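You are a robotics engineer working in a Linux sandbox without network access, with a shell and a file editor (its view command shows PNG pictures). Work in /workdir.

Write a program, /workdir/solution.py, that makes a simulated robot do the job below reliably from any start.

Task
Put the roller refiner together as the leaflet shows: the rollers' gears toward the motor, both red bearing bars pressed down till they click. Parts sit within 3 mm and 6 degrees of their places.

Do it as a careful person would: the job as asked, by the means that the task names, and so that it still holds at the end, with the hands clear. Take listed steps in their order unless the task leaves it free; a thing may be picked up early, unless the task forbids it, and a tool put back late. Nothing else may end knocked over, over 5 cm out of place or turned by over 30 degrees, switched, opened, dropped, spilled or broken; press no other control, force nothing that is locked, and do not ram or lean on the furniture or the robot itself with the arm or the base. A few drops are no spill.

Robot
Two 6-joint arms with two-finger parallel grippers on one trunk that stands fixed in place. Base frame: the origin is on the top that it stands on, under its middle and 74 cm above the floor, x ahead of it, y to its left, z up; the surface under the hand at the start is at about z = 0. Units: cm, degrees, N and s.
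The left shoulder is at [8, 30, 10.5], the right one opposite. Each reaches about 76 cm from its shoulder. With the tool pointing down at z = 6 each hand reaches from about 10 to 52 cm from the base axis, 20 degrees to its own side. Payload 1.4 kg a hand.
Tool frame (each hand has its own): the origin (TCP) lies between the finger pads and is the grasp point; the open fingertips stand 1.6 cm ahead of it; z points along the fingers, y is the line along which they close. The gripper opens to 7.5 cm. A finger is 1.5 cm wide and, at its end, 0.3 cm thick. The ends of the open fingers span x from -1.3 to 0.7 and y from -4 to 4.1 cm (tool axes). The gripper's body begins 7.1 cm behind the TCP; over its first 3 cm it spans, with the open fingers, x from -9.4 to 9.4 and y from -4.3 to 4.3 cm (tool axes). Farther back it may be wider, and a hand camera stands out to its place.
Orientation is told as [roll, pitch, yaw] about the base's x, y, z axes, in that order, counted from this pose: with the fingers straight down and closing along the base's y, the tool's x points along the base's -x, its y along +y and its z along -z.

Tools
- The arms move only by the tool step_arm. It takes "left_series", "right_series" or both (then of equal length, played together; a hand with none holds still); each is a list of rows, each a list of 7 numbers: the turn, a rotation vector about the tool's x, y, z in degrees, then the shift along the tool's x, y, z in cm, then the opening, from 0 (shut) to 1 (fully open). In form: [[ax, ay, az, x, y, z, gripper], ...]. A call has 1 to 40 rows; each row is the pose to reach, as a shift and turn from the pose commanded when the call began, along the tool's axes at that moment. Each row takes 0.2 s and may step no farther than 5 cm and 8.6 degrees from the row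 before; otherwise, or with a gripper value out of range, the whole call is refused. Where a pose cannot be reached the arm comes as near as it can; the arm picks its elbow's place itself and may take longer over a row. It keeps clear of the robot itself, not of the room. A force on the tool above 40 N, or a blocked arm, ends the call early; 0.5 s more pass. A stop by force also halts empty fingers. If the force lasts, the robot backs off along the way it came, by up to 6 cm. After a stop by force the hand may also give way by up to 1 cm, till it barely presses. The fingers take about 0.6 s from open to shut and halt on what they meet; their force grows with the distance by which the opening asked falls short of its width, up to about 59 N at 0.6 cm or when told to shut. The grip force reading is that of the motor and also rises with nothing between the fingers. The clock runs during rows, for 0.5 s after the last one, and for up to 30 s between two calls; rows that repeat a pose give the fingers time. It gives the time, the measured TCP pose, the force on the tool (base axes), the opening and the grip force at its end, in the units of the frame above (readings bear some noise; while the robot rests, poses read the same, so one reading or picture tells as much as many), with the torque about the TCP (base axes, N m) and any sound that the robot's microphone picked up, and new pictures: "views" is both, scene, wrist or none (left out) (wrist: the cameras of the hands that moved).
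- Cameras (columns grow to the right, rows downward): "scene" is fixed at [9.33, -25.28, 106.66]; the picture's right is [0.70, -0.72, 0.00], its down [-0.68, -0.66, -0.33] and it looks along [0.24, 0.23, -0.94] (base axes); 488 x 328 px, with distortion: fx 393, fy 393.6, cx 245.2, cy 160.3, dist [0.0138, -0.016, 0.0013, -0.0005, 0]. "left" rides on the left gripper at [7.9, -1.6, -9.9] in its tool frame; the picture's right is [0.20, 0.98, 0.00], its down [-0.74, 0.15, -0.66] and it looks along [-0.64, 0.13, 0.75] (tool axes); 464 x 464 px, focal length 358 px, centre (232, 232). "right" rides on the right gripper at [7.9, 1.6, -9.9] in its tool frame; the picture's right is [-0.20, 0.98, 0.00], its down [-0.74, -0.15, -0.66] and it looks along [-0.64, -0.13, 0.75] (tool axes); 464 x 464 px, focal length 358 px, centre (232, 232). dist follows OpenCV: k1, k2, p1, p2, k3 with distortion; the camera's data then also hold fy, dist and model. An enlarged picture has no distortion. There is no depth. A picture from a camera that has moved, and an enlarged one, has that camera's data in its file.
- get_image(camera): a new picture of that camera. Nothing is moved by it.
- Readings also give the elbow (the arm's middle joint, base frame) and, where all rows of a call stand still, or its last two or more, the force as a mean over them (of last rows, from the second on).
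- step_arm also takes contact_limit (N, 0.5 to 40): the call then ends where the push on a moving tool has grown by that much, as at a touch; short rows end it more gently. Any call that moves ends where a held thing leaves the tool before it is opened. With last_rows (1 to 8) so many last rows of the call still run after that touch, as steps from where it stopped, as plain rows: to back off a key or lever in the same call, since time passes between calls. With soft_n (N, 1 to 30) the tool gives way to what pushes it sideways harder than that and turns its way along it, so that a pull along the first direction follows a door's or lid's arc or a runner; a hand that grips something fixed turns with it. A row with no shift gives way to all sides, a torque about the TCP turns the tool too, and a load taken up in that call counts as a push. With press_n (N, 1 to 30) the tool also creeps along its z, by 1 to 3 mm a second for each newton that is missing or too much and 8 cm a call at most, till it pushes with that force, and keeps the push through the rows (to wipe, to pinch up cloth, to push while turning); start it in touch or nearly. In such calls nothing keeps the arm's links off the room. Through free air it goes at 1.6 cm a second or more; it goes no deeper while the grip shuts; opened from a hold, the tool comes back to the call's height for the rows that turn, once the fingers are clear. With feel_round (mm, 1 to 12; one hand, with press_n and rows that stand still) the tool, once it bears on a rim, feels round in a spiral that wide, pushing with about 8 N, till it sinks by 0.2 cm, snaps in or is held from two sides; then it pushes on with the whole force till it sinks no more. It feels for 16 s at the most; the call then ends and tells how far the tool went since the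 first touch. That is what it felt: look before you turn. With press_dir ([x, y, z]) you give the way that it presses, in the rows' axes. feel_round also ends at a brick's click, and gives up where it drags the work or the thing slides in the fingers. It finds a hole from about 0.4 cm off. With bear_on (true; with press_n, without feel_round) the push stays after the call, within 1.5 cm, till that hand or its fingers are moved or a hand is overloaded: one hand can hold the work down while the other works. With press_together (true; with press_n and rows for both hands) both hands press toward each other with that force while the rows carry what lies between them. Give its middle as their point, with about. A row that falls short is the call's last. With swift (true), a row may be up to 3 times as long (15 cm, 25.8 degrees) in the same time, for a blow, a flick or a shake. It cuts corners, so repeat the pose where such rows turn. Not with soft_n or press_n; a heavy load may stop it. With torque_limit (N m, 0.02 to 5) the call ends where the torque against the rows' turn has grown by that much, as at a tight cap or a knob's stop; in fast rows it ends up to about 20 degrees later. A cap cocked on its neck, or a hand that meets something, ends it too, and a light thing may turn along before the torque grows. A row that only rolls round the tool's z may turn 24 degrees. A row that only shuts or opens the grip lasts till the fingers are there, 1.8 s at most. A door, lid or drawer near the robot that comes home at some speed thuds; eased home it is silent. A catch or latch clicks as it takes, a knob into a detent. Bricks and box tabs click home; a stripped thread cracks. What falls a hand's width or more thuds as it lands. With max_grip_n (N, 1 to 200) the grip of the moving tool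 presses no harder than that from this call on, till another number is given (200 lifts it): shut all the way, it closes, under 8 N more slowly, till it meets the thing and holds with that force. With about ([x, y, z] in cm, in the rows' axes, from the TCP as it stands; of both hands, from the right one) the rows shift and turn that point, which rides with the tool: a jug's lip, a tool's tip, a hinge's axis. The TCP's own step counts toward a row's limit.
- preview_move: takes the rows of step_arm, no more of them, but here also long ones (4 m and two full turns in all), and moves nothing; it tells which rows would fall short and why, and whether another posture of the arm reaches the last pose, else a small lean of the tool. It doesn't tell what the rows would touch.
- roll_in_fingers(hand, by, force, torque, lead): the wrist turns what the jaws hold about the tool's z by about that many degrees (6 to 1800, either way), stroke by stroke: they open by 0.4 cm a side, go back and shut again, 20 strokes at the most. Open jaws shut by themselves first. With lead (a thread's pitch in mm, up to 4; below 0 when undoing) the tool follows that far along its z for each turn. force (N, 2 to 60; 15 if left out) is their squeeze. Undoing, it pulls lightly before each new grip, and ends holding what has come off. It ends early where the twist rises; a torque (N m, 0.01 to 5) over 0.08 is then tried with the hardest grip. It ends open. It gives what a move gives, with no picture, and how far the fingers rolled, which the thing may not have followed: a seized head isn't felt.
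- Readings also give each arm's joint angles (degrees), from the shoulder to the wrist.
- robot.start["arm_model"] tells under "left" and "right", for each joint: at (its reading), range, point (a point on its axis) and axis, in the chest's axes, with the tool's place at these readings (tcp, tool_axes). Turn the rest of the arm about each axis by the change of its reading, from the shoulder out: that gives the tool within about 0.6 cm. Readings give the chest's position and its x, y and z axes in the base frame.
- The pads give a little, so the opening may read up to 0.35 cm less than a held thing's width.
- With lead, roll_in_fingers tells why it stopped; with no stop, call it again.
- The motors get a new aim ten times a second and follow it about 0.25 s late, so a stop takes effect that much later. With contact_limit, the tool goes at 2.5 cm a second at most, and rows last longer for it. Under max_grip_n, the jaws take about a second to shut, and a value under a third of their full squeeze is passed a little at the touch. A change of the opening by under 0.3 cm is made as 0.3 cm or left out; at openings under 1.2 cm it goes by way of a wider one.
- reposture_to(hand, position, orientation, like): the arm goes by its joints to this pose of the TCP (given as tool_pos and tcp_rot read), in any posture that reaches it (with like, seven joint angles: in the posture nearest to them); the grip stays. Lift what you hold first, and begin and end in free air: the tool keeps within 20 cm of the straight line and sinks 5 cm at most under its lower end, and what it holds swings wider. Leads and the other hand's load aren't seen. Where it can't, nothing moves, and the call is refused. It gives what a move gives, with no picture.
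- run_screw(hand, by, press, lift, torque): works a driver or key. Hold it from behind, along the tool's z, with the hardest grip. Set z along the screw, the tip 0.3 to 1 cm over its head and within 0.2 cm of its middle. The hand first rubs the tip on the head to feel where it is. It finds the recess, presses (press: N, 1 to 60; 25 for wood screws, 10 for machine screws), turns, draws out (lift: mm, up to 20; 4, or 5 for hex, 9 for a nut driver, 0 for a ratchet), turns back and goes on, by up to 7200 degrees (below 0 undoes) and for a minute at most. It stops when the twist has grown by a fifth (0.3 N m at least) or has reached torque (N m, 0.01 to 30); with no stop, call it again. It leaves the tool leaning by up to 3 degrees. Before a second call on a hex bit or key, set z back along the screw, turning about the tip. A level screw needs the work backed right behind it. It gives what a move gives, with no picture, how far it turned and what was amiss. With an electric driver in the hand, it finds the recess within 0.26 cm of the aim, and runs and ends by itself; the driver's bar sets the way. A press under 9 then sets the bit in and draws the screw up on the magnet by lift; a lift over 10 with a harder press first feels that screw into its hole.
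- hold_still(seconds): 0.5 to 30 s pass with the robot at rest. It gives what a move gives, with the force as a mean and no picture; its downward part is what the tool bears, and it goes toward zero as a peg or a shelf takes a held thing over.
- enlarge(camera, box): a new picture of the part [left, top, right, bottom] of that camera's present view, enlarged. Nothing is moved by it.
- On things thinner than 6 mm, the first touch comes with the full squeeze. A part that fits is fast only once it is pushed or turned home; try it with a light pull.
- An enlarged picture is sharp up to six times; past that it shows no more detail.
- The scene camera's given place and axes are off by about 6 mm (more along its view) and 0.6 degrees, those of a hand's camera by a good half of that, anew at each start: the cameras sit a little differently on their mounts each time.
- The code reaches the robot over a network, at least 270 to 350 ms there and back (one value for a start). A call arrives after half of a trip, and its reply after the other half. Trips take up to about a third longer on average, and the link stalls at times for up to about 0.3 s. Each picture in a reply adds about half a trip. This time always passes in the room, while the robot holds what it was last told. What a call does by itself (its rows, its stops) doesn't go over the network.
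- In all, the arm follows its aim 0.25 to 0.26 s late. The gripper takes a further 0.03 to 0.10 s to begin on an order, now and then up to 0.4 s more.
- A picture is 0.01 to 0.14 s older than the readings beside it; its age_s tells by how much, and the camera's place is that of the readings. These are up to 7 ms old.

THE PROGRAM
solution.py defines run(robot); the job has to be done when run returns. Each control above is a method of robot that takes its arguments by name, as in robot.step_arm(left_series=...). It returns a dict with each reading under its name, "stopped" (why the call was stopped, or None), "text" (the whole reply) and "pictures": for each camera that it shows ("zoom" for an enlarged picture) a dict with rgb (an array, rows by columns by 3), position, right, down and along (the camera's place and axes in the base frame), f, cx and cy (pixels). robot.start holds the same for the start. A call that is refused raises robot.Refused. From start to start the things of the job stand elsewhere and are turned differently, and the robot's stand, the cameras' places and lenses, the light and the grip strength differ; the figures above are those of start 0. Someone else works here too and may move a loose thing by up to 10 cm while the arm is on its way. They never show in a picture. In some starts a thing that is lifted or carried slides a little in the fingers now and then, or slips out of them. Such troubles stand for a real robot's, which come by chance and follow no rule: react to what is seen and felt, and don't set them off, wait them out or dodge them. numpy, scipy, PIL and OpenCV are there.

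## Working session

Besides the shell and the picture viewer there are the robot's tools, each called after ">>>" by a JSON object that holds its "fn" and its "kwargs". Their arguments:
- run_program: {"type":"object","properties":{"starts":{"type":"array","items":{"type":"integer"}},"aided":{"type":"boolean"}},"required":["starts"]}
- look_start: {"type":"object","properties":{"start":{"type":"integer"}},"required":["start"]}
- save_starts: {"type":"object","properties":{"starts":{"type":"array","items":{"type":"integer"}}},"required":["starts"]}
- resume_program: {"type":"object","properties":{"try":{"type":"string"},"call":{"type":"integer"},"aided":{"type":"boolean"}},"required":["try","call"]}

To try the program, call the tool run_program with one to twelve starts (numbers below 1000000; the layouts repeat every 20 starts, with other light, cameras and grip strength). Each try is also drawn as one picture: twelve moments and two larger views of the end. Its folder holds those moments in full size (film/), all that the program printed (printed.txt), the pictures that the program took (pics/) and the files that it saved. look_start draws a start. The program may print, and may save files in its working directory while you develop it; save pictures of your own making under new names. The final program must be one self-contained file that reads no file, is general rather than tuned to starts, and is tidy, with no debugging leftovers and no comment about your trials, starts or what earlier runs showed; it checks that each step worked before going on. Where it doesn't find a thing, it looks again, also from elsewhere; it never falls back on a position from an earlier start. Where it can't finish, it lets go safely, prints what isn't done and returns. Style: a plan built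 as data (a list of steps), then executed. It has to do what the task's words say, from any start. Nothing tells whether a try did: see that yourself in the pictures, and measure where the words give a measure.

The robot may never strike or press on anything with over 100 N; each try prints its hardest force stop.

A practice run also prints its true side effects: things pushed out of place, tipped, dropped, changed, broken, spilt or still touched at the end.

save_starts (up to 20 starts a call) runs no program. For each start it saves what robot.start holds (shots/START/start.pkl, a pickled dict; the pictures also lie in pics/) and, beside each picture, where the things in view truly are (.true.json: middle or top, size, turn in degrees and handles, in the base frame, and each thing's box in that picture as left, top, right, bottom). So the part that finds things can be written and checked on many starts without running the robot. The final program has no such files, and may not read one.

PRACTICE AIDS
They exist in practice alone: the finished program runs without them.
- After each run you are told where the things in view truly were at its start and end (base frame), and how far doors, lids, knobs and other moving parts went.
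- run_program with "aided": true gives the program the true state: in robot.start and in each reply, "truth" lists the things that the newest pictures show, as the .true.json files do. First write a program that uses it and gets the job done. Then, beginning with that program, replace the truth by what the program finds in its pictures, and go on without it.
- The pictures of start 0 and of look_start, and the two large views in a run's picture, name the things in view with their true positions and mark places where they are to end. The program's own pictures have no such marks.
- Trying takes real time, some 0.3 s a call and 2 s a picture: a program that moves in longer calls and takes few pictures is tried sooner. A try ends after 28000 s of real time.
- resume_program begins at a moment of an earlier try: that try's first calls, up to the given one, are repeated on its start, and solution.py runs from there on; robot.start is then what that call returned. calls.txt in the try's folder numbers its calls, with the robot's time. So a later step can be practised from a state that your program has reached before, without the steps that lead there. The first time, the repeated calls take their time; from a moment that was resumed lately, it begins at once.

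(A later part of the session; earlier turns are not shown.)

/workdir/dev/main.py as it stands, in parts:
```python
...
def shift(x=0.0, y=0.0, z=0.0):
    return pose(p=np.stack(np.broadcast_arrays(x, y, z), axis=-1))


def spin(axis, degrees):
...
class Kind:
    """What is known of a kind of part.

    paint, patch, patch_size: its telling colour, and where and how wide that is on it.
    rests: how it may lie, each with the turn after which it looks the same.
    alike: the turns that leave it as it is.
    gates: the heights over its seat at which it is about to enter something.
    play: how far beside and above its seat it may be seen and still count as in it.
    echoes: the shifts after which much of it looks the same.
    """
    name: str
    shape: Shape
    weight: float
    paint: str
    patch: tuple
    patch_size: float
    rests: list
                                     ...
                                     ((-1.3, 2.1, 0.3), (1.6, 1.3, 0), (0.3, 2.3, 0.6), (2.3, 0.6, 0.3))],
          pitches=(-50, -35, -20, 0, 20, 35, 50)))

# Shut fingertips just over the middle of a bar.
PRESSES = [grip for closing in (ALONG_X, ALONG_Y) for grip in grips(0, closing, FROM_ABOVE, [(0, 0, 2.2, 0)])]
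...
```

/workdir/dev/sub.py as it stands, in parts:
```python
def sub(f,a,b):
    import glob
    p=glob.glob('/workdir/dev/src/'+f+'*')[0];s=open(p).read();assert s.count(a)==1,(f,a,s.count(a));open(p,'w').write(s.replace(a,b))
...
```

```bash
cd /workdir && PYTHONPATH=$PYTHONPATH:dev python3 - <<'E'
from sub import *
sub('55','''          pitches=(-50, -35, -20, 0, 20, 35, 50)))

# Shut''','''          pitches=(-50, -35, -20, 0, 20, 35, 50)),
    echoes=(shift(0.35, 0, -0.1) @ spin(Z, 180) @ spin(Y, -43),))

# Shut''')
sub('55','echoes: the shifts after which much of it looks the same.','echoes: the moves after which much of it looks the same.')
E
cat dev/src/70_planner.py dev/src/80_skills.py dev/src/90_plan.py
```

```text
# ---------------------------------------------------------- choosing grips

CLEAR_HEIGHT, MEETING_BACK, HAND_OVER_COST, SET_DOWN_COST = 13.5, 6.0, 8, 30


def back_off(tool):
    """The tool's pose when it has backed out along its own axis, clear of what lies about."""
    distance = (CLEAR_HEIGHT - tool[..., Z, 3]) / np.maximum(-tool[..., Z, Z], 0.5)
    return tool @ shift(z=-np.clip(distance, 2.5, 7.5))


def openings(grip):
    return np.unique(np.clip(grip.width + np.array([0.8, 1.4, 2.4]), 1.3, FULL_OPENING))[::-1]


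def cost_of_room(degrees):
    return np.where(degrees > 1.5, (np.maximum(12 - degrees, 0) / 7) ** 2, np.inf)


def cost_of_gap(gap):
    return (max(0.8 - gap, 0) / 0.3) ** 2 if gap > 0.05 else np.inf


@dataclass
class Stance:
    """How a hand stands at a site: which of the part's alike poses it takes, and how wide it opens."""
    cost: float = np.inf
    pose: np.ndarray = None
    opening: float = 0.0


class Site:
    """A pose of a part, at which a hand is to take it up or set it down, straight up or down."""

    def __init__(self, cell, part, T):
        self.cell, self.shape = cell, part.kind.shape
        self.poses, self.obstacles = T @ part.kind.alike, cell.obstacles(part)
        on_refiner = ENVELOPE.distance(carry(inv(cell.refiner) @ T, self.shape.points)).min() < 0
        clear = BOARD_TOP + PIN_TOP + 1.2 if on_refiner else LOOSE_TOP + 1.2
        self.lift = max(clear - carry(T, self.shape.corners)[:, Z].min(), 2)
        self.stance = functools.cache(self.stance)

    def postures(self, arm, tools):
        return arm.solve(np.array([tools, back_off(tools), shift(z=self.lift) @ tools]))

    def strain(self, arm, grip):
        """For each alike pose, what the arm's limits, a lean, a grazing view and reaching over the part cost."""
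        tools = self.poses @ grip.tool
        postures, sight_line = self.postures(arm, tools), tools[:, :3, :3] @ unit(arm.mount[:3, 3])
        lean, slant = np.degrees(np.arccos(np.clip([-tools[:, Z, Z], sight_line[:, Z]], -1, 1)))
        beyond = np.maximum(arm.side * (self.poses - tools)[:, Y, 3] - 4, 0)
        return (cost_of_room(slack(postures).min(0)) + (lean / 50) ** 2 + (np.maximum(slant - 55, 0) / 20) ** 2
                + beyond / 3 + self.cell.dislike(arm, postures[0]))

    def stance(self, arm, grip):
        best, strain = Stance(), self.strain(arm, grip)
        for k in np.argsort(strain):
            if strain[k] >= best.cost:
                break
            tool = self.poses[k] @ grip.tool
            gap = clearance(hand(tool, grip.width), self.obstacles, 0.8)
            if strain[k] + cost_of_gap(gap) >= best.cost:
                continue
            for height in (1.5, self.lift / 2, self.lift):
                gap = clearance(hand(shift(z=height) @ tool, grip.width), self.obstacles, gap)
            gap = min(gap, self.cell.gaps(arm, self.postures(arm, tool), only_links=True).min() / 2)
            way_in = between(tool, back_off(tool), [0, 0.15, 0.5, 1])
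            for opening in openings(grip):
                if strain[k] + cost_of_gap(gap) >= best.cost:
                    break
                hands = [solid for T in way_in for solid in hand(T, opening)]
                least = clearance(hands, self.obstacles + [(self.shape, self.poses[k])], gap)
                if strain[k] + cost_of_gap(least) < best.cost:
                    best = Stance(strain[k] + cost_of_gap(least), self.poses[k], opening)
        return best

    def options(self, arm, grips):
        """The grips that work here, as (cost, grip), the best first."""
        costs = [(grip.cost + self.stance(arm, grip).cost, grip) for grip in grips]
        return sorted((entry for entry in costs if entry[0] < np.inf), key=lambda entry: entry[0])


def seat_site(cell, part, seat):
    """The site just over a seat: as low as a hand must be able to bring the part."""
    return Site(cell, part, shift(z=0.6 * part.kind.play[1]) @ cell.refiner @ seat)


def free_site(cell, arm):
    """A free spot on the table or the board for an arm's load, near where both arms reach; or None."""
    part, shape, scenery = arm.load, arm.load.kind.shape, cell.scenery()
    spots = sorted(cell.random.uniform((12, -45, 0), (38, 45, 360), (1500, 3)), key=lambda s: norm(s[:2] - (17, 0)))
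    for (x, y, yaw), (rest, _) in itertools.product(spots, part.kind.rests):
        T = shift(x, y, -carry(rest, shape.corners)[:, Z].min()) @ spin(Z, yaw) @ rest
        if BOARD.distance(carry(inv(cell.refiner) @ T, shape.points)).min() < 0.5:
            T = shift(z=BOARD_TOP) @ T
        if clearance([(shape, T)], scenery[:1] + scenery[2:], 3) >= 3 and clearance([(shape, T)], scenery[1:2]) > 0.2:
            site = Site(cell, part, T)
            if site.stance(arm, arm.hold).cost < 12:
                return site
    return None


@dataclass
class Meeting:
    """Where the giving arm holds a part out, and how the other takes it."""
    cost: float = np.inf
    posture: np.ndarray = None
    grip: Grip = None
    tool: np.ndarray = None


@functools.cache
def meeting_postures(cell, arm):
    """Postures in which an arm can hold a part out in front of the trunk, and what they cost."""
    count = 40000
    tools = pose(Rotation.random(count, cell.random).as_matrix(),
                 cell.random.uniform((15, -16, 14), (32, 16, 26), (count, 3)))
    postures = arm.solve(np.array([tools, tools @ shift(z=-MEETING_BACK)]))
    room = slack(postures).min(0)
    keep = np.flatnonzero(room > 5)
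    keep = keep[np.minimum(*(cell.gaps(arm, q[keep]).min(1) for q in postures)) > 3]
    return postures[0, keep], cost_of_room(room[keep]) + tools[keep, Z, 3] / 20


def plan_meeting(cell, giver, hold, kind, options):
    """The best hand-over from a hold to one of the other arm's (cost, grip) options."""
    taker, best = cell.other(giver), Meeting()
    postures, posture_costs = meeting_postures(cell, giver)
    posture_costs = posture_costs + cell.dislike(giver, postures)
    held_out = giver.tool(postures) @ inv(hold.tool)
    backs = shift(z=-np.array([0, 1.5, 3.5, MEETING_BACK]))
    for (cost, grip), alike in itertools.product(options, kind.alike):
        if cost + 1.5 >= best.cost:
            break
        tool = alike @ grip.tool
        taking = [solid for T in tool @ backs for solid in hand(T, openings(grip)[0])]
        leaving = [solid for T in hold.tool @ backs for solid in hand(T, openings(hold)[0])]
        gap = clearance(hand(tool, grip.width), leaving, 2)
        cost += cost_of_gap(clearance(hand(hold.tool, hold.width), taking, gap) / 2.5) if gap > 0.3 else np.inf
        if cost + 1 >= best.cost:
            continue
        reached = taker.solve(held_out @ tool @ backs[[0, -1], None])
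        costs = cost + posture_costs + cost_of_room(slack(reached).min(0))
        for k in np.argsort(costs)[:40]:
            if costs[k] >= best.cost:
                break
            (a, a_radii), (b, b_radii) = giver.balls(postures[k]), taker.balls(reached[0, k])
            spans = cdist(a, b) - a_radii[:, None] - b_radii
            if min(spans[:LINK_BALLS].min(), spans[:, :LINK_BALLS].min(), cell.gaps(taker, reached[:, k]).min()) > 3:
                best = Meeting(costs[k], postures[k], grip, tool)
    return best


@dataclass
class Pick:
    cost: float = np.inf
    part: Part = None
    arm: Arm = None
    grip: Grip = None
    site: Site = None


def plan_pick(cell, part, seat):
    """The arm and grip with which to pick a part up: to seat it, else to pass it on, else to lay it elsewhere."""
    kind, lying, site, best = part.kind, Site(cell, part, part.pose), seat_site(cell, part, seat), Pick()
    easy = any(lying.stance(arm, grip).cost < 3 for arm in cell.arms for grip in kind.grips)
    choice = kind.grips if easy else kind.grips + kind.more_grips
    pairs = [(grip.cost, arm, grip) for arm in cell.arms for grip in choice]
    bounds = [cost + lying.strain(arm, grip).min() + site.strain(arm, grip).min() for cost, arm, grip in pairs]
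    for k in np.argsort(bounds):
        cost, arm, grip = pairs[k]
        if bounds[k] < best.cost and cost + site.stance(arm, grip).cost < best.cost:
            cost += site.stance(arm, grip).cost + lying.stance(arm, grip).cost
            if cost < best.cost:
                best = Pick(cost, part, arm, grip, lying)
    if best.cost > HAND_OVER_COST + 3:
        picks = [(cost + HAND_OVER_COST, arm, grip) for arm in cell.arms for cost, grip in lying.options(arm, choice)]
        for cost, arm, grip in sorted(picks, key=lambda entry: entry[0]):
            if cost + 2 < best.cost:
                options = site.options(cell.other(arm), kind.grips)
                cost += min(plan_meeting(cell, arm, grip, kind, options).cost, SET_DOWN_COST)
                if cost < best.cost:
                    best = Pick(cost, part, arm, grip, lying)
    return best


# ------------------------------------------------------------------ skills

HOVER, TRIES_PER_GRIP = 2.6, 3
SEARCH = [(0, 0), (0, 0), (0.2, 0), (-0.2, 0), (0, 0.2), (0, -0.2)]
CLICK_FORCES = (20, 27, 33)


def close_in(cell, arm, part, T, grip):
    """Steers an open hand onto a part by its camera, from where it stands backed off, and shuts it."""
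    arm.way_out, lying, views, others = arm.tool(), part.pose is not None, [], cell.scenery(part)
    for tolerance in (0.25, 0.1):
        views.append(cell.picture(arm))
        views[-1].give *= 0.4
        fit = sight_part(views, part, T, others)
        if lying:
            fit = best_echo(part.kind, fit, views, others)
        distance, angle = apart(T, fit.pose, grip.tool[:3, 3])
        if fit.worth < (FAINT if distance < 0.7 else LIKELY):
            lose(part, T)
            raise Setback(f"the {part.kind.name} isn't where it was")
        T = fit.pose
        if lying:
            part.pose = T
            if distance > 1.2 or angle > 8:
                raise Setback(f"the {part.kind.name} lies a little differently")
        arm.settle(T @ grip.tool @ shift(z=-HOVER), tolerance)
    arm.approach(T @ grip.tool)
    opening, hold = arm.jaws, centred(inv(T) @ arm.tool(), grip.tool)
    arm.set_jaws(0)
    view = cell.picture(arm)
    fit = refit([view], part.kind.shape, [view.tool @ inv(hold)], others, hold)
    if not arm.grips(grip.width) or fit.worth < FAINT:
        arm.set_jaws(opening)
        raise Setback(f"the fingers didn't close on the {part.kind.name} as they should")
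    arm.load, arm.hold = part, Grip(inv(fit.pose) @ view.tool, grip.width)
    part.pose, part.seat, part.tries = None, None, 0


def check_hold(cell, arm):
    """Looks whether the load has slid in the fingers."""
    view, part = cell.picture(arm), arm.load
    if not arm.grips(arm.hold.width):
        raise Setback(f"the {part.kind.name} has slipped")
    shape, hold, others = part.kind.shape, arm.hold.tool, cell.scenery()
    fit = refit([view], shape, [view.tool @ inv(hold)] + slid([view], shape, hold, others), others, hold)
    fit = best_echo(part.kind, fit, [view], others)
    if fit.worth > FAINT:
        arm.hold = Grip(inv(fit.pose) @ view.tool, arm.hold.width)


def pick_up(cell, pick):
    part, arm, grip, stance = pick.part, pick.arm, pick.grip, pick.site.stance(pick.arm, pick.grip)
    cell.park(cell.other(arm))
    arm.jaws, part.pose = stance.opening, stance.pose
    with cell.risking(arm, arm.solve(part.pose @ grip.tool)):
        cell.travel(arm, arm.solve(back_off(part.pose @ grip.tool)))
        close_in(cell, arm, part, part.pose, grip)
    arm.way_out = shift(z=pick.site.lift) @ arm.tool()
    arm.withdraw()
    check_hold(cell, arm)


def hand_over(cell, giver, meeting):
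    """Passes a part to the other hand."""
    part, taker, grip = giver.load, cell.other(giver), Grip(meeting.tool, meeting.grip.width)
    cell.park(taker)
    with cell.risking(giver, meeting.posture):
        cell.travel(giver, meeting.posture)
        check_hold(cell, giver)
        T, taker.jaws = giver.tool() @ inv(giver.hold.tool), openings(grip)[0]
        cell.travel(taker, taker.solve(T @ grip.tool @ shift(z=-MEETING_BACK)))
        close_in(cell, taker, part, T, grip)
    giver.load, giver.way_out, taker.way_out = None, giver.tool() @ shift(z=-MEETING_BACK), None
    giver.relax()
    giver.set_jaws(openings(giver.hold)[0])
    giver.withdraw()
    cell.park(giver)
    check_hold(cell, taker)


class Insertion:
    """Lowers a held part onto its seat, gate by gate, as the cameras of both arms see it."""

    def __init__(self, cell, arm, site):
        self.cell, self.arm, self.part, self.kind, self.lift = cell, arm, arm.load, arm.load.kind, site.lift
        self.stance, self.hold = site.stance(arm, arm.hold), arm.hold.tool
        self.seat, self.eyes, self.worth = shift(z=-0.6 * self.kind.play[1]) @ self.stance.pose, [arm], 0

    def tool_at(self, height, aside=(0, 0)):
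        return shift(*aside, height) @ self.seat @ self.hold

    def measure(self):
        """The part's pose. The hold is reckoned from it, which takes in what the arm reads wrongly."""
        cell, arm = self.cell, self.arm
        views = anchored(cell, map(cell.picture, self.eyes))
        T, own, before = arm.tool() @ inv(self.hold), views[0], arm.hold
        fit = gauge(cell, self.part, views, [T, own.tool @ inv(before.tool)], before.tool)
        if not 0 < 0.8 * self.worth < fit.worth:
            guesses = slid(views, self.kind.shape, before.tool, cell.scenery())[::-1]
            other = gauge(cell, self.part, views, [fit.pose] + guesses, before.tool)
            fit = other if other.worth > min(0.8 * self.worth, 2 * fit.worth) else fit
        if fit.worth < FAINT:
            if not self.worth:
                raise Setback(f"the {self.kind.name} isn't seen well over the refiner")
            return T
        self.hold, self.worth = inv(fit.pose) @ arm.tool(), max(self.worth, fit.worth)
        arm.hold = Grip(inv(fit.seen[own]) @ own.tool, before.width)
        if (np.array(apart(before.tool, arm.hold.tool)) > (1, 7)).any():
            raise Setback(f"the {self.kind.name} has slid in the fingers")
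        return fit.pose

    def offsets(self, tool):
        """How far the part's corners are from where a pose of the tool would have them."""
        corners = carry(inv(self.hold), self.kind.shape.corners)
        return carry(self.arm.tool(), corners) - carry(tool, corners)

    def line_up(self, height, aside):
        for _ in range(3):
            self.measure()
            off = np.abs(self.offsets(self.tool_at(height, aside)) * (1, 1, 0.4)).max()
            if off > 0.1:
                self.arm.settle(self.tool_at(height, aside), 0.06)
            if off < 0.4:
                return

    def lower(self, high, low, aside):
        """Lines the part up and goes down in short steps; tells whether nothing held it up."""
        self.line_up(high, aside)
        self.arm.way_out = self.tool_at(self.lift)
        for height in np.linspace(high, low, int((high - low) / 1.1) + 2)[1:]:
            self.arm.approach(self.tool_at(height, aside))
            if self.offsets(self.tool_at(height))[:, Z].max() > 0.5:
                return False
        return True

    def pass_gate(self, high, low):
        """Gets from one height to the next; where the part is held up, tries a little to the side."""
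        for aside in SEARCH:
            if self.lower(high, low, aside):
                return
            self.arm.approach(self.tool_at(high))
        raise Setback(f"the {self.kind.name} doesn't go in")

    def land(self, high):
        """Sets the part down from the last gate; where it drifts off the middle, tries against the drift."""
        for aside in SEARCH:
            for share in (0.6, 0.7, 0.8, 1):
                self.lower(high, -0.3, aside)
                T = self.measure()
                beside, above, _ = seat_error(self.kind, T, self.seat)
                if is_in(self.kind, T, self.seat) and beside < share * self.kind.play[0]:
                    return
                self.arm.approach(self.tool_at(high))
                if above > self.kind.play[1]:
                    break
                aside = aside - 0.6 * np.clip((T - self.seat)[:2, 3], -0.3, 0.3)
        raise Setback(f"the {self.kind.name} doesn't go in")

    def run(self):
        cell, arm, gates = self.cell, self.arm, self.kind.gates
        cell.park(cell.other(arm))
        cell.travel(arm, arm.solve(self.tool_at(self.lift)))
        arm.settle(self.tool_at(self.lift), 0.3)
        way = np.array([self.tool_at(self.lift), self.tool_at(gates[0]), self.tool_at(0), back_off(self.tool_at(0))])
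        self.eyes += cell.watch(arm, self.kind.shape, self.hold, way[1:3] @ inv(self.hold), way)
        for high, low in zip((self.lift, *gates), gates):
            self.pass_gate(high, low)
        self.land(gates[-1])


def let_go(arm, T, opening):
    """Leaves the load at the pose where it rests, and backs out."""
    arm.load.pose, arm.load, arm.way_out = T, None, back_off(arm.tool())
    arm.relax()
    arm.set_jaws(opening)
    arm.withdraw()


def set_down(cell):
    """Lays what a hand holds on a free spot."""
    arm = cell.holder()
    if arm:
        site = free_site(cell, arm)
        if site is None:
            raise Setback(f"there is no free spot for the {arm.load.kind.name}")
        stance = site.stance(arm, arm.hold)
        cell.park(cell.other(arm))
        arm.way_out = None
        cell.travel(arm, arm.solve(shift(z=site.lift) @ stance.pose @ arm.hold.tool))
        check_hold(cell, arm)
        arm.way_out = arm.tool()
        arm.approach(shift(z=-0.2) @ stance.pose @ arm.hold.tool)
        let_go(arm, stance.pose, stance.opening)


def recover(cell):
    """Brings the arms into free air, and notes a part that has left the fingers."""
    for arm in cell.arms:
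        if arm.load and arm.opening < max(arm.hold.width - 0.45, 0.08):
            lose(arm.load, arm.tool() @ inv(arm.hold.tool))
            arm.load = None
        arm.relax()
        if not arm.load and arm.jaws == 0:
            arm.set_jaws(arm.opening + 1.5)
        arm.withdraw()
        arm.resync(arm.q)


def fetch(cell, parts, seat):
    """Picks up the one of some parts that is easiest to bring to a seat."""
    pick = min((plan_pick(cell, part, seat) for part in parts), key=lambda pick: pick.cost)
    if pick.arm is None:
        for part in parts:
            lose(part, part.pose)
        raise Setback(f"there is no way to grip the {parts[0].kind.name}")
    pick_up(cell, pick)


def seat_load(cell, seat):
    """Sets the held part into its seat, with the other hand if that one does it better."""
    arm = cell.holder()
    part, site, meeting = arm.load, seat_site(cell, arm.load, seat), Meeting()
    part.tries += 1
    if part.tries <= TRIES_PER_GRIP and site.stance(arm, arm.hold).cost > HAND_OVER_COST + 12:
        meeting = plan_meeting(cell, arm, arm.hold, part.kind, site.options(cell.other(arm), part.kind.grips))
    if meeting.cost < site.stance(arm, arm.hold).cost:
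        hand_over(cell, arm, meeting)
        arm = cell.other(arm)
    if site.stance(arm, arm.hold).pose is None or part.tries > TRIES_PER_GRIP:
        set_down(cell)
        raise Setback(f"the {part.kind.name} needs a new grip")
    insertion = Insertion(cell, arm, site)
    with cell.risking(arm, arm.solve(insertion.tool_at(0))):
        insertion.run()
    let_go(arm, insertion.seat, insertion.stance.opening)
    if not sits(cell, part, seat, insertion.eyes):
        raise Setback(f"the {part.kind.name} doesn't sit right")


def fit_part(cell, kind, seat):
    """Gets a part of that kind into a seat, unless one is there already."""
    if cell.seated(seat):
        return
    if not cell.holder():
        parts = [part for part in cell.parts if part.kind is kind and part.seat is None]
        for part in parts:
            find(cell, part)
        parts = [part for part in parts if part.pose is not None]
        for part in parts:
            if (seat_error(kind, part.pose, cell.refiner @ seat) < (1, 1, 10)).all() and sits(cell, part, seat):
                return
        if not parts or any(part.pose is None for part in parts):
            raise Setback(f"the {kind.name} isn't to be seen")
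        fetch(cell, parts, seat)
    seat_load(cell, seat)


def press(cell, arm, tool):
    """Presses down with shut fingertips from a pose just over something, harder each time, till it clicks."""
    clicks, arm.jaws = arm.clicks, 0
    cell.park(cell.other(arm))
    cell.travel(arm, arm.solve(back_off(tool)))
    arm.way_out = arm.tool()
    arm.settle(shift(z=0.5) @ tool, 0.2)
    tool = arm.tool() @ inv(anchored(cell, [cell.picture(arm)])[0].tool) @ tool
    arm.settle(shift(z=0.3) @ tool, 0.1)
    arm.approach(shift(z=-0.7) @ tool)
    arm.relax()
    for force in CLICK_FORCES:
        if arm.clicks == clicks:
            arm.push(force)
    arm.withdraw()
    return arm.clicks > clicks


def click_bar(cell, seat):
    """Presses on the middle of a bar. It may have clicked already as it was set in."""
    fit_part(cell, BAR, seat)
    bar = cell.seated(seat)
    site = Site(cell, bar, bar.pose)
    options = [(cost, arm, grip) for arm in cell.arms for cost, grip in site.options(arm, PRESSES)]
    if not options:
        raise Setback("there is no way to press the bar")
    _, arm, grip = min(options, key=lambda option: option[0])
    tool = site.stance(arm, grip).pose @ grip.tool
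    with cell.risking(arm, arm.solve(tool)):
        if not press(cell, arm, tool):
            bars = sum(part.kind is BAR and part.seat is not None for part in cell.parts)
            if not sits(cell, bar, seat, [arm]) or sum(arm.clicks for arm in cell.arms) < bars:
                raise Setback("the bar hasn't clicked")


def clear_hands(cell):
    for arm in cell.arms:
        cell.park(arm)


# -------------------------------------------------------------------- plan

ACROSS = spin(Z, 90)
BACK_BAR, FRONT_BAR = (shift(x=x, z=WALL_TOP) @ ACROSS for x in (WALL_X, -WALL_X))
PLAN = [
    ("look over the table", survey, ()),
    ("set the pan between the walls", fit_part, (PAN, shift(z=1.3) @ ACROSS)),
    ("lay a roller into the slots on the chute's side", fit_part, (ROLLER, shift(y=-SLOT_PITCH, z=5.6))),
    ("lay a roller into the middle slots", fit_part, (ROLLER, shift(z=5.6))),
    ("lay a roller into the last slots", fit_part, (ROLLER, shift(y=SLOT_PITCH, z=5.6))),
    ("set a bar on the motor's wall", fit_part, (BAR, BACK_BAR)),
    ("press that bar till it clicks", click_bar, (BACK_BAR,)),
    ("set a bar on the front wall", fit_part, (BAR, FRONT_BAR)),
    ("press that bar till it clicks", click_bar, (FRONT_BAR,)),
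    ("set the hopper on the tall pins", fit_part, (HOPPER, shift(y=SLOT_PITCH / 2, z=7.75) @ ACROSS)),
    ("set the chute on the low pins", fit_part, (CHUTE, shift(y=-9.2, z=4.6) @ inv(ACROSS))),
    ("take the hands away", clear_hands, ()),
]
ATTEMPTS = 24


def carry_out(cell, action, arguments):
    """Does a step, trying again after each setback; tells whether it is done."""
    for attempt in range(ATTEMPTS):
        try:
            if attempt:
                recover(cell)
            action(cell, *arguments)
            return True
        except (Setback, cell.robot.Refused, np.linalg.LinAlgError) as setback:
            print("  setback:", setback)
    return False


def run(robot):
    cell = Cell(robot)
    for k, (text, action, arguments) in enumerate(PLAN):
        print("Step:", text)
        if not carry_out(cell, action, arguments):
            for action in (recover, set_down, clear_hands):
                carry_out(cell, action, ())
            print("Not done:", "; ".join(step[0] for step in PLAN[k:]))
            return
    print("The refiner is put together.")
```

```bash
cd /workdir && time ./py tmp/t18.py 0 5 15 18 2>&1 | tail -30 | cut -c1-200; cat dev/solution_dev.py
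```

```text
  bar    r 11.6 g62 w1.1 at[ 5.8 -0.2  0.6] z[0. 1. 0.] pick 1.2 o2.5 l0 MEET 1.7 g1 w1.2 at[0.  0.  0.6] z[ 0.3  0.  -0.9] seat 0.9 o3.6 l20 2.2s PRESS 0.7 l l20
  hopper r 1.2 g6 w5.4 at[0.  0.  3.4] z[ 0.   0.3 -0.9] pick 0.2 o7.5 l20 seat 1.0 o7.5 l20 0.3s
  chute  r 3.4 g107 w0.2 at[2.3 3.6 0.6] z[-0.3  0.  -0.9] pick 1.9 o2.6 l1 seat 1.2 o2.6 l20 1.1s
start 5
  pan    l 5.9 g1 w0.1 at[8.4 0.  1.2] z[ 0.  -0.3 -0.9] pick 1.4 o2.5 l20 seat 4.6 o2.5 l20 0.5s
  roller l 0.4 g1 w4 at[0.4 0.  0. ] z[ 0.3  0.  -0.9] pick 0.2 o6.4 l20 seat 0.2 o6.4 l20 0.5s
  roller l 4.0 g11 w4 at[-0.6  0.   0. ] z[ 0.3  0.  -0.9] pick 0.2 o6.4 l21 seat 3.3 o6.4 l48 3.4s
  roller l 1.9 g12 w4 at[-0.6  0.   0. ] z[ 0.  0. -1.] pick 0.2 o6.4 l7 seat 1.2 o6.4 l53 1.5s
  bar    r 11.2 g62 w1.1 at[ 5.8 -0.2  0.6] z[0. 1. 0.] pick 0.7 o2.5 l2 MEET 1.8 g1 w1.2 at[0.  0.  0.6] z[ 0.3  0.  -0.9] seat 1.1 o3.6 l20 4.5s PRESS 1.8 r l35
  bar    r 13.1 g56 w1.1 at[-5.8 -0.2  0.6] z[-0.3  0.9  0. ] pick 2.4 o3.5 l20 MEET 1.9 g1 w1.2 at[0.  0.  0.6] z[ 0.3  0.  -0.9] seat 0.9 o3.6 l20 2.1s PRESS 0.7 l l20
  hopper r 2.6 g0 w5.4 at[0.  0.  3.4] z[ 0.  -0.6 -0.8] pick 1.3 o7.5 l35 seat 1.3 o7.5 l35 0.4s
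  chute  r 6.3 g49 w0.2 at[ 2.3 -3.6  0.6] z[-0.8  0.  -0.6] pick 1.3 o2.6 l22 seat 4.8 o2.6 l50 0.5s
start 15
  pan    r 6.2 g6 w0.1 at[8.4 0.  1.2] z[ 0.   0.3 -0.9] pick 1.6 o2.5 l20 seat 4.5 o2.5 l20 0.9s
  roller l 0.4 g1 w4 at[0.4 0.  0. ] z[ 0.3  0.  -0.9] pick 0.2 o6.4 l19 seat 0.2 o6.4 l21 1.5s
  roller l 4.0 g11 w4 at[-0.6  0.   0. ] z[ 0.3  0.  -0.9] pick 0.2 o6.4 l20 seat 3.3 o6.4 l48 4.5s
  roller l 1.7 g12 w4 at[-0.6  0.   0. ] z[ 0.  0. -1.] pick 0.0 o6.4 l1 seat 1.2 o6.4 l53 2.3s
  bar    r 11.1 g62 w1.1 at[ 5.8 -0.2  0.6] z[0. 1. 0.] pick 0.6 o3.5 l1 MEET 1.8 g1 w1.2 at[0.  0.  0.6] z[ 0.3  0.  -0.9] seat 0.9 o3.6 l20 5.7s PRESS 0.7 r l20
  bar    r 16.8 g61 w1.1 at[ 5.8 -0.2  0.6] z[0.3 0.9 0. ] pick 6.2 o3.5 l21 MEET 1.9 g1 w1.2 at[0.  0.  0.6] z[ 0.3  0.  -0.9] seat 0.9 o3.6 l20 3.5s PRESS 0.7 r l20
  hopper r 0.4 g6 w5.4 at[0.  0.  3.4] z[ 0.   0.3 -0.9] pick 0.2 o7.5 l19 seat 0.2 o7.5 l20 0.3s
  chute  r 2.3 g102 w0.2 at[2.3 3.6 0.6] z[-0.3  0.  -0.9] pick 0.7 o2.6 l18 seat 1.4 o2.6 l20 1.2s
start 18
  pan    l 5.9 g1 w0.1 at[8.4 0.  1.2] z[ 0.  -0.3 -0.9] pick 1.3 o2.5 l19 seat 4.6 o2.5 l20 0.5s
  roller l 0.4 g1 w4 at[0.4 0.  0. ] z[ 0.3  0.  -0.9] pick 0.2 o6.4 l20 seat 0.2 o6.4 l21 0.6s
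  roller l 4.1 g11 w4 at[-0.6  0.   0. ] z[ 0.3  0.  -0.9] pick 0.2 o6.4 l20 seat 3.3 o6.4 l48 3.8s
  roller l 1.7 g12 w4 at[-0.6  0.   0. ] z[ 0.  0. -1.] pick 0.1 o6.4 l6 seat 1.2 o6.4 l53 1.4s
  bar    r 1.1 g1 w1.2 at[0.  0.  0.6] z[ 0.3  0.  -0.9] pick 0.2 o3.6 l21 seat 0.9 o3.6 l20 3.9s PRESS 1.1 r l20
  bar    l 13.7 g61 w1.1 at[ 5.8 -0.2  0.6] z[0.3 0.9 0. ] pick 2.9 o1.9 l20 MEET 2.0 g1 w1.2 at[0.  0.  0.6] z[ 0.3  0.  -0.9] seat 0.9 o3.6 l20 3.2s PRESS 0.7 r l20
  hopper r 1.5 g1 w5.4 at[0.  0.  3.4] z[ 0.  -0.3 -0.9] pick 0.2 o7.5 l20 seat 1.3 o7.5 l20 0.3s
  chute  r 1.9 g51 w0.2 at[ 2.3 -3.6  0.6] z[-0.3  0.  -0.9] pick 0.7 o2.6 l1 seat 0.9 o2.6 l20 1.3s
import sys;sys.path.insert(0,'/workdir/dev')
import main, devrun
def run(robot):
    devrun.run(robot, main)
real	1m14.036s
user	1m12.861s
sys	0m0.511s
```

```bash
cd /workdir && ./py -c "import main" && cp dev/solution_dev.py solution.py && cp -r dev/src dev/src_ctx11a
```

```text
(no output)
```

>>> {"fn": "run_program", "kwargs": {"starts": [395,315,325,415,418,405,400,403,409,416], "aided": true}}

```text
start 395: the program ran to its end; ended at 1286 s after 528 calls; force stops 0; side effects: none; picture: runs/032_start395/film.png
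truly, at the start (base frame, cm): drip pan middle [20.3, 23.0, 1.7], turned -90.0 degrees; refiner roller middle [32.6, 16.0, 4.0], turned -90.0 degrees; refiner roller middle [32.6, 23.0, 4.0], turned -90.0 degrees; refiner roller middle [32.6, 30.0, 4.0], turned -90.0 degrees; feed hopper middle [28.4, -19.2, 3.0], turned -104.0 degrees; take-off chute middle [33.5, -33.8, 3.6], turned -90.0 degrees; bearing bar middle [24.4, -35.7, 1.5], turned 62.0 degrees; bearing bar middle [4.4, -13.8, 0.6], turned -32.0 degrees; refiner leaflet middle [56.5, -7.3, 13.3], turned -97.0 degrees; roller refiner middle [28.1, -2.1, 6.2], turned -90.0 degrees; roller kit board middle [27.5, -2.5, 2.2], turned -90.0 degrees
truly, at the end (base frame, cm): drip pan middle [24.9, -1.4, 3.1], turned -90.0 degrees; refiner roller middle [25.1, -5.5, 6.5], turned -90.0 degrees; refiner roller middle [25.1, 2.6, 6.5], turned -90.0 degrees; refiner roller middle [25.2, -1.5, 6.5], turned -90.0 degrees; feed hopper middle [25.0, 0.6, 10.8], turned -90.0 degrees; take-off chute middle [25.0, -10.9, 6.2], turned -90.0 degrees; bearing bar middle [29.4, -1.5, 8.6], turned 90.0 degrees; bearing bar middle [20.6, -1.5, 8.6], turned 90.0 degrees
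Step: look over the table
Step: set the pan between the walls
Step: lay a roller into the slots on the chute's side
Step: lay a roller into the middle slots
Step: lay a roller into the last slots
Step: set a bar on the motor's wall
Step: press that bar till it clicks
Step: set a bar on the front wall
  setback: the right arm was stopped: out of reach
  setback: the left arm was stopped: out of reach
Step: press that bar till it clicks
Step: set the hopper on the tall pins
Step: set the chute on the low pins
Step: take the hands away
The refiner is put together.
calls 529 pics 162 real 1480 cpu 236

start 315: the program ran to its end; ended at 996 s after 451 calls; force stops 0; side effects: none; picture: runs/032_start315/film.png
truly, at the start (base frame, cm): drip pan middle [20.3, 23.0, 1.7], turned -90.0 degrees; refiner roller middle [32.6, 16.0, 4.0], turned -90.0 degrees; refiner roller middle [32.6, 23.0, 4.0], turned -90.0 degrees; refiner roller middle [32.6, 30.0, 4.0], turned -90.0 degrees; feed hopper middle [28.4, -19.2, 3.0], turned -104.0 degrees; take-off chute middle [33.5, -33.8, 3.6], turned -90.0 degrees; bearing bar middle [24.4, -35.7, 1.5], turned 62.0 degrees; bearing bar middle [4.4, -13.8, 0.6], turned -32.0 degrees; refiner leaflet middle [56.5, -7.3, 13.3], turned -97.0 degrees; roller refiner middle [28.1, -2.1, 6.2], turned -90.0 degrees; roller kit board middle [27.5, -2.5, 2.2], turned -90.0 degrees
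truly, at the end (base frame, cm): drip pan middle [25.1, -1.6, 3.1], turned -90.0 degrees; refiner roller middle [25.1, -5.6, 6.5], turned -90.0 degrees; refiner roller middle [25.2, -1.6, 6.5], turned -90.0 degrees; refiner roller middle [25.3, 2.5, 6.5], turned -90.0 degrees; feed hopper middle [28.4, -19.2, 3.0], turned -104.0 degrees; take-off chute middle [33.5, -33.8, 3.6], turned -90.0 degrees; bearing bar middle [29.4, -1.5, 8.6], turned 90.0 degrees; bearing bar middle [4.4, -13.8, 0.6], turned -32.0 degrees
Step: look over the table
Step: set the pan between the walls
Step: lay a roller into the slots on the chute's side
Step: lay a roller into the middle slots
Step: lay a roller into the last slots
Step: set a bar on the motor's wall
Step: press that bar till it clicks
Step: set a bar on the front wall
  setback: the right arm was stopped: out of reach
  setback: the left arm was stopped: out of reach
  setback: the left arm was stopped: out of reach
  setback: it found no way there; nothing moved
  setback: it found no way there; nothing moved
  setback: it found no way there; nothing moved
  setback: it found no way there; nothing moved
  setback: it found no way there; nothing moved
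  setback: it found no way there; nothing moved
  setback: it found no way there; nothing moved
  setback: it found no way there; nothing moved
  setback: it found no way there; nothing moved
  setback: it found no way there; nothing moved
  setback: it found no way there; nothing moved
  setback: it found no way there; nothing moved
  setback: it found no way there; nothing moved
  setback: it found no way there; nothing moved
  setback: it found no way there; nothing moved
  setback: it found no way there; nothing moved
  setback: it found no way there; nothing moved
  setback: it found no way there; nothing moved
  setback: it found no way there; nothing moved
  setback: it found no way there; nothing moved
  setback: it found no way there; nothing moved
  setback: it found no way there; nothing moved
  setback: it found no way there; nothing moved
  setback: it found no way there; nothing moved
  setback: it found no way there; nothing moved
  setback: it found no way there; nothing moved
  setback: it found no way there; nothing moved
  setback: it found no way there; nothing moved
  setback: it found no way there; nothing moved
  setback: it found no way there; nothing moved
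  setback: it found no way there; nothing moved
  setback: it found no way there; nothing moved
  setback: it found no way there; nothing moved
  setback: it found no way there; nothing moved
  setback: it found no way there; nothing moved
  setback: it found no way there; nothing moved
  setback: it found no way there; nothing moved
Not done: set a bar on the front wall; press that bar till it clicks; set the hopper on the tall pins; set the chute on the low pins; take the hands away
calls 452 pics 116 real 1132 cpu 185

start 325: the program ran to its end; ended at 1243 s after 544 calls; force stops 0; side effects: none; picture: runs/032_start325/film.png
truly, at the start (base frame, cm): drip pan middle [24.5, 26.7, 1.7], turned -118.0 degrees; refiner roller middle [42.6, 21.0, 4.0], turned -90.0 degrees; refiner roller middle [42.6, 28.0, 4.0], turned -90.0 degrees; refiner roller middle [42.6, 35.0, 4.0], turned -90.0 degrees; feed hopper middle [43.5, -16.5, 3.0], turned -90.0 degrees; take-off chute middle [52.2, -34.0, 1.5], turned -137.0 degrees; bearing bar middle [48.9, -22.6, 1.5], turned 5.0 degrees; bearing bar middle [12.5, -12.4, 0.6], turned 136.0 degrees; roller refiner middle [38.1, 2.9, 6.2], turned -90.0 degrees; roller kit board middle [37.5, 2.5, 2.2], turned -90.0 degrees; refiner leaflet middle [66.3, 8.7, 13.3], turned -88.0 degrees
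truly, at the end (base frame, cm): drip pan middle [35.0, 3.4, 3.1], turned -90.0 degrees; refiner roller middle [35.3, 7.6, 6.5], turned -90.0 degrees; refiner roller middle [35.1, -0.7, 6.5], turned -90.0 degrees; refiner roller middle [35.2, 3.4, 6.5], turned -90.0 degrees; feed hopper middle [35.0, 5.6, 10.8], turned -90.0 degrees; take-off chute middle [35.0, -5.9, 6.2], turned -90.0 degrees; bearing bar middle [30.6, 3.5, 8.6], turned 90.0 degrees; bearing bar middle [39.4, 3.5, 8.6], turned 90.0 degrees
Step: look over the table
Step: set the pan between the walls
Step: lay a roller into the slots on the chute's side
Step: lay a roller into the middle slots
Step: lay a roller into the last slots
Step: set a bar on the motor's wall
Step: press that bar till it clicks
Step: set a bar on the front wall
Step: press that bar till it clicks
Step: set the hopper on the tall pins
  setback: the fingers didn't close on the hopper as they should
  setback: the hopper isn't where it was
Step: set the chute on the low pins
Step: take the hands away
The refiner is put together.
calls 545 pics 165 real 1306 cpu 173

start 415: the program ran to its end; ended at 1314 s after 546 calls; force stops 0; side effects: none; picture: runs/032_start415/film.png
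truly, at the start (base frame, cm): drip pan middle [20.3, 23.0, 1.7], turned -90.0 degrees; refiner roller middle [32.6, 16.0, 4.0], turned -90.0 degrees; refiner roller middle [32.6, 23.0, 4.0], turned -90.0 degrees; refiner roller middle [32.6, 30.0, 4.0], turned -90.0 degrees; feed hopper middle [28.4, -19.2, 3.0], turned -104.0 degrees; take-off chute middle [33.5, -33.8, 3.6], turned -90.0 degrees; bearing bar middle [24.4, -35.7, 1.5], turned 62.0 degrees; bearing bar middle [4.4, -13.8, 0.6], turned -32.0 degrees; refiner leaflet middle [56.5, -7.3, 13.3], turned -97.0 degrees; roller refiner middle [28.1, -2.1, 6.2], turned -90.0 degrees; roller kit board middle [27.5, -2.5, 2.2], turned -90.0 degrees
truly, at the end (base frame, cm): drip pan middle [25.2, -1.5, 3.1], turned -90.0 degrees; refiner roller middle [25.2, -5.5, 6.5], turned -90.0 degrees; refiner roller middle [25.2, 2.5, 6.5], turned -90.0 degrees; refiner roller middle [25.2, -1.5, 6.5], turned -90.0 degrees; feed hopper middle [25.0, 0.5, 10.8], turned -90.0 degrees; take-off chute middle [25.0, -10.9, 6.2], turned -90.0 degrees; bearing bar middle [29.4, -1.5, 8.6], turned 90.0 degrees; bearing bar middle [20.6, -1.5, 8.6], turned 90.0 degrees
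Step: look over the table
Step: set the pan between the walls
Step: lay a roller into the slots on the chute's side
Step: lay a roller into the middle slots
Step: lay a roller into the last slots
Step: set a bar on the motor's wall
Step: press that bar till it clicks
Step: set a bar on the front wall
  setback: the right arm was stopped: out of reach
  setback: the left arm was stopped: out of reach
  setback: the left arm finds no free way
Step: press that bar till it clicks
Step: set the hopper on the tall pins
Step: set the chute on the low pins
Step: take the hands away
The refiner is put together.
calls 547 pics 154 real 1404 cpu 202

start 418: the program ran to its end; ended at 1166 s after 510 calls; force stops 0; side effects: none; picture: runs/032_start418/film.png
truly, at the start (base frame, cm): drip pan middle [22.3, 27.7, 1.7], turned -113.0 degrees; refiner roller middle [37.6, 21.0, 4.0], turned -90.0 degrees; refiner roller middle [37.6, 28.0, 4.0], turned -90.0 degrees; refiner roller middle [37.6, 35.0, 4.0], turned -90.0 degrees; feed hopper middle [40.5, -17.4, 3.0], turned 82.0 degrees; take-off chute middle [40.6, -32.4, 1.8], turned -110.0 degrees; bearing bar middle [27.5, -21.5, 2.4], turned -90.0 degrees; bearing bar middle [7.9, -12.7, 0.6], turned 123.0 degrees; roller refiner middle [33.1, 2.9, 6.2], turned -90.0 degrees; roller kit board middle [32.5, 2.5, 2.2], turned -90.0 degrees; refiner leaflet middle [59.2, -0.5, 13.3], turned -87.0 degrees
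truly, at the end (base frame, cm): drip pan middle [30.0, 3.5, 3.1], turned -90.0 degrees; refiner roller middle [30.3, 3.5, 6.5], turned -90.0 degrees; refiner roller middle [30.1, 7.6, 6.5], turned -90.0 degrees; refiner roller middle [30.3, -0.7, 6.5], turned -90.0 degrees; feed hopper middle [30.1, 5.5, 10.8], turned 90.0 degrees; take-off chute middle [30.1, -5.9, 6.2], turned -90.0 degrees; bearing bar middle [34.4, 3.5, 8.6], turned -90.0 degrees; bearing bar middle [25.6, 3.5, 8.6], turned 90.0 degrees
Step: look over the table
Step: set the pan between the walls
Step: lay a roller into the slots on the chute's side
Step: lay a roller into the middle slots
Step: lay a roller into the last slots
Step: set a bar on the motor's wall
Step: press that bar till it clicks
Step: set a bar on the front wall
Step: press that bar till it clicks
Step: set the hopper on the tall pins
Step: set the chute on the low pins
Step: take the hands away
The refiner is put together.
calls 511 pics 156 real 1229 cpu 162

start 405: the program ran to its end; ended at 1296 s after 559 calls; force stops 0; side effects: none; picture: runs/032_start405/film.png
truly, at the start (base frame, cm): drip pan middle [24.5, 26.7, 1.7], turned -118.0 degrees; refiner roller middle [42.6, 21.0, 4.0], turned -90.0 degrees; refiner roller middle [42.6, 28.0, 4.0], turned -90.0 degrees; refiner roller middle [42.6, 35.0, 4.0], turned -90.0 degrees; feed hopper middle [43.5, -16.5, 3.0], turned -90.0 degrees; take-off chute middle [52.2, -34.0, 1.5], turned -137.0 degrees; bearing bar middle [48.9, -22.6, 1.5], turned 5.0 degrees; bearing bar middle [12.5, -12.4, 0.6], turned 136.0 degrees; roller refiner middle [38.1, 2.9, 6.2], turned -90.0 degrees; roller kit board middle [37.5, 2.5, 2.2], turned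 -90.0 degrees; refiner leaflet middle [66.3, 8.7, 13.3], turned -88.0 degrees; basket leaflet middle [29.4, -38.4, -21.7], turned -90.0 degrees
truly, at the end (base frame, cm): drip pan middle [34.9, 3.5, 3.1], turned -90.0 degrees; refiner roller middle [35.2, -0.7, 6.5], turned -90.0 degrees; refiner roller middle [35.1, 3.4, 6.5], turned -90.0 degrees; refiner roller middle [35.2, 7.5, 6.5], turned -90.0 degrees; feed hopper middle [35.0, 5.5, 10.8], turned -90.0 degrees; take-off chute middle [35.0, -5.9, 6.2], turned -90.0 degrees; bearing bar middle [30.6, 3.5, 8.6], turned 90.0 degrees; bearing bar middle [39.4, 3.5, 8.6], turned 90.0 degrees
Step: look over the table
Step: set the pan between the walls
Step: lay a roller into the slots on the chute's side
Step: lay a roller into the middle slots
Step: lay a roller into the last slots
Step: set a bar on the motor's wall
Step: press that bar till it clicks
Step: set a bar on the front wall
Step: press that bar till it clicks
Step: set the hopper on the tall pins
  setback: the right arm falls short
Step: set the chute on the low pins
Step: take the hands away
The refiner is put together.
calls 560 pics 160 real 1363 cpu 170

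start 400: the program ran to its end; ended at 1162 s after 503 calls; force stops 0; side effects: none; picture: runs/032_start400/film.png
truly, at the start (base frame, cm): drip pan middle [30.3, 23.0, 1.7], turned -90.0 degrees; refiner roller middle [42.6, 16.0, 4.0], turned -90.0 degrees; refiner roller middle [42.6, 23.0, 4.0], turned -90.0 degrees; refiner roller middle [42.6, 30.0, 4.0], turned -90.0 degrees; feed hopper middle [45.2, -21.7, 3.0], turned -66.0 degrees; take-off chute middle [49.5, -39.2, 1.7], turned 82.0 degrees; bearing bar middle [36.3, -25.3, 1.5], turned -99.0 degrees; bearing bar middle [15.2, -9.2, 0.6], turned -123.0 degrees; roller refiner middle [38.1, -2.1, 6.2], turned -90.0 degrees; roller kit board middle [37.5, -2.5, 2.2], turned -90.0 degrees; refiner leaflet middle [65.5, 1.2, 13.3], turned -93.0 degrees
truly, at the end (base frame, cm): drip pan middle [34.8, -1.6, 3.1], turned -90.0 degrees; refiner roller middle [35.2, -5.6, 6.5], turned -90.0 degrees; refiner roller middle [35.2, -1.6, 6.5], turned -90.0 degrees; refiner roller middle [35.2, 2.5, 6.5], turned -90.0 degrees; feed hopper middle [35.0, 0.6, 10.8], turned -90.0 degrees; take-off chute middle [35.0, -10.9, 6.2], turned -90.0 degrees; bearing bar middle [30.6, -1.5, 8.6], turned 90.0 degrees; bearing bar middle [39.4, -1.5, 8.6], turned 90.0 degrees
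Step: look over the table
Step: set the pan between the walls
Step: lay a roller into the slots on the chute's side
Step: lay a roller into the middle slots
Step: lay a roller into the last slots
Step: set a bar on the motor's wall
Step: press that bar till it clicks
Step: set a bar on the front wall
Step: press that bar till it clicks
Step: set the hopper on the tall pins
Step: set the chute on the low pins
Step: take the hands away
The refiner is put together.
calls 504 pics 158 real 1265 cpu 159

start 403: the program ran to its end; ended at 1275 s after 532 calls; force stops 0; side effects: none; picture: runs/032_start403/film.png
truly, at the start (base frame, cm): drip pan middle [20.2, 18.4, 1.5], turned -25.0 degrees; refiner roller middle [42.6, 16.0, 4.0], turned -90.0 degrees; refiner roller middle [42.6, 23.0, 4.0], turned -90.0 degrees; refiner roller middle [42.6, 30.0, 4.0], turned -90.0 degrees; feed hopper middle [42.3, -23.6, 3.0], turned -26.0 degrees; take-off chute middle [46.2, -37.6, 2.6], turned -75.0 degrees; bearing bar middle [34.7, -34.2, 1.5], turned -117.0 degrees; bearing bar middle [15.2, -10.9, 0.6], turned -97.0 degrees; roller refiner middle [38.1, -2.1, 6.2], turned -90.0 degrees; roller kit board middle [37.5, -2.5, 2.2], turned -90.0 degrees; refiner leaflet middle [66.7, -9.5, 13.3], turned -97.0 degrees
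truly, at the end (base frame, cm): drip pan middle [35.1, -1.5, 3.1], turned 91.0 degrees; refiner roller middle [35.3, 2.5, 6.5], turned -90.0 degrees; refiner roller middle [35.2, -5.6, 6.5], turned -90.0 degrees; refiner roller middle [35.3, -1.6, 6.5], turned -90.0 degrees; feed hopper middle [35.1, 0.6, 10.8], turned -90.0 degrees; take-off chute middle [35.0, -10.9, 6.2], turned -90.0 degrees; bearing bar middle [30.6, -1.5, 8.6], turned 90.0 degrees; bearing bar middle [39.4, -1.5, 8.6], turned 90.0 degrees
Step: look over the table
Step: set the pan between the walls
Step: lay a roller into the slots on the chute's side
  setback: the left arm falls short
Step: lay a roller into the middle slots
Step: lay a roller into the last slots
Step: set a bar on the motor's wall
Step: press that bar till it clicks
Step: set a bar on the front wall
Step: press that bar till it clicks
Step: set the hopper on the tall pins
Step: set the chute on the low pins
Step: take the hands away
The refiner is put together.
calls 533 pics 151 real 1358 cpu 161

start 409: the program ran to its end; ended at 1374 s after 600 calls; force stops 0; side effects: none; picture: runs/032_start409/film.png
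truly, at the start (base frame, cm): drip pan middle [27.5, 19.7, 1.7], turned -99.0 degrees; refiner roller middle [42.6, 16.0, 4.0], turned -90.0 degrees; refiner roller middle [42.6, 23.0, 4.0], turned -90.0 degrees; refiner roller middle [42.6, 30.0, 4.0], turned -90.0 degrees; feed hopper middle [40.6, -19.4, 3.0], turned 57.0 degrees; take-off chute middle [50.5, -39.0, 1.7], turned 93.0 degrees; bearing bar middle [32.5, -26.5, 2.4], turned -90.0 degrees; bearing bar middle [20.9, -10.5, 1.2], turned -153.0 degrees; roller refiner middle [38.1, -2.1, 6.2], turned -90.0 degrees; roller kit board middle [37.5, -2.5, 2.2], turned -90.0 degrees; refiner leaflet middle [65.6, -7.7, 13.3], turned -85.0 degrees
truly, at the end (base frame, cm): drip pan middle [34.9, -1.5, 3.1], turned -90.0 degrees; refiner roller middle [35.2, -5.6, 6.5], turned -90.0 degrees; refiner roller middle [35.2, -1.6, 6.5], turned -90.0 degrees; refiner roller middle [35.2, 2.7, 6.5], turned -90.0 degrees; feed hopper middle [35.0, 0.6, 10.8], turned 90.0 degrees; take-off chute middle [35.0, -10.9, 6.2], turned -90.0 degrees; bearing bar middle [39.4, -1.5, 8.6], turned -90.0 degrees; bearing bar middle [30.6, -1.5, 8.6], turned -90.0 degrees
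Step: look over the table
Step: set the pan between the walls
Step: lay a roller into the slots on the chute's side
Step: lay a roller into the middle slots
Step: lay a roller into the last slots
Step: set a bar on the motor's wall
Step: press that bar till it clicks
Step: set a bar on the front wall
Step: press that bar till it clicks
Step: set the hopper on the tall pins
  setback: the fingers didn't close on the hopper as they should
  setback: the hopper isn't where it was
Step: set the chute on the low pins
Step: take the hands away
The refiner is put together.
calls 601 pics 168 real 1464 cpu 179

start 416: the program ran to its end; ended at 1162 s after 491 calls; force stops 0; side effects: none; picture: runs/032_start416/film.png
truly, at the start (base frame, cm): drip pan middle [16.6, 7.3, 0.8], turned -66.0 degrees; refiner roller middle [42.6, 6.0, 4.0], turned -90.0 degrees; refiner roller middle [42.6, 13.0, 4.0], turned -90.0 degrees; refiner roller middle [42.6, 20.0, 4.0], turned -90.0 degrees; feed hopper middle [48.6, -31.9, 3.0], turned 144.0 degrees; take-off chute middle [45.8, -49.9, 1.7], turned 103.0 degrees; bearing bar middle [32.5, -36.5, 2.4], turned -90.0 degrees; bearing bar middle [18.8, -21.5, 1.1], turned -172.0 degrees; roller refiner middle [38.1, -12.1, 6.2], turned -90.0 degrees; roller kit board middle [37.5, -12.5, 2.2], turned -90.0 degrees; refiner leaflet middle [65.1, -0.5, 13.3], turned -85.0 degrees
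truly, at the end (base frame, cm): drip pan middle [34.7, -11.5, 3.1], turned -90.0 degrees; refiner roller middle [35.2, -15.6, 6.5], turned -90.0 degrees; refiner roller middle [35.1, -7.4, 6.5], turned -90.0 degrees; refiner roller middle [35.2, -11.6, 6.5], turned -90.0 degrees; feed hopper middle [35.0, -9.5, 10.8], turned 90.0 degrees; take-off chute middle [35.0, -21.0, 6.2], turned -90.0 degrees; bearing bar middle [39.4, -11.5, 8.6], turned 90.0 degrees; bearing bar middle [30.6, -11.5, 8.6], turned -90.0 degrees; roller refiner middle [38.1, -12.1, 6.2], turned -90.0 degrees; roller kit board middle [37.5, -12.5, 2.2], turned -90.0 degrees
Step: look over the table
Step: set the pan between the walls
Step: lay a roller into the slots on the chute's side
Step: lay a roller into the middle slots
Step: lay a roller into the last slots
Step: set a bar on the motor's wall
Step: press that bar till it clicks
Step: set a bar on the front wall
Step: press that bar till it clicks
Step: set the hopper on the tall pins
Step: set the chute on the low pins
Step: take the hands away
The refiner is put together.
calls 492 pics 155 real 1253 cpu 161
```

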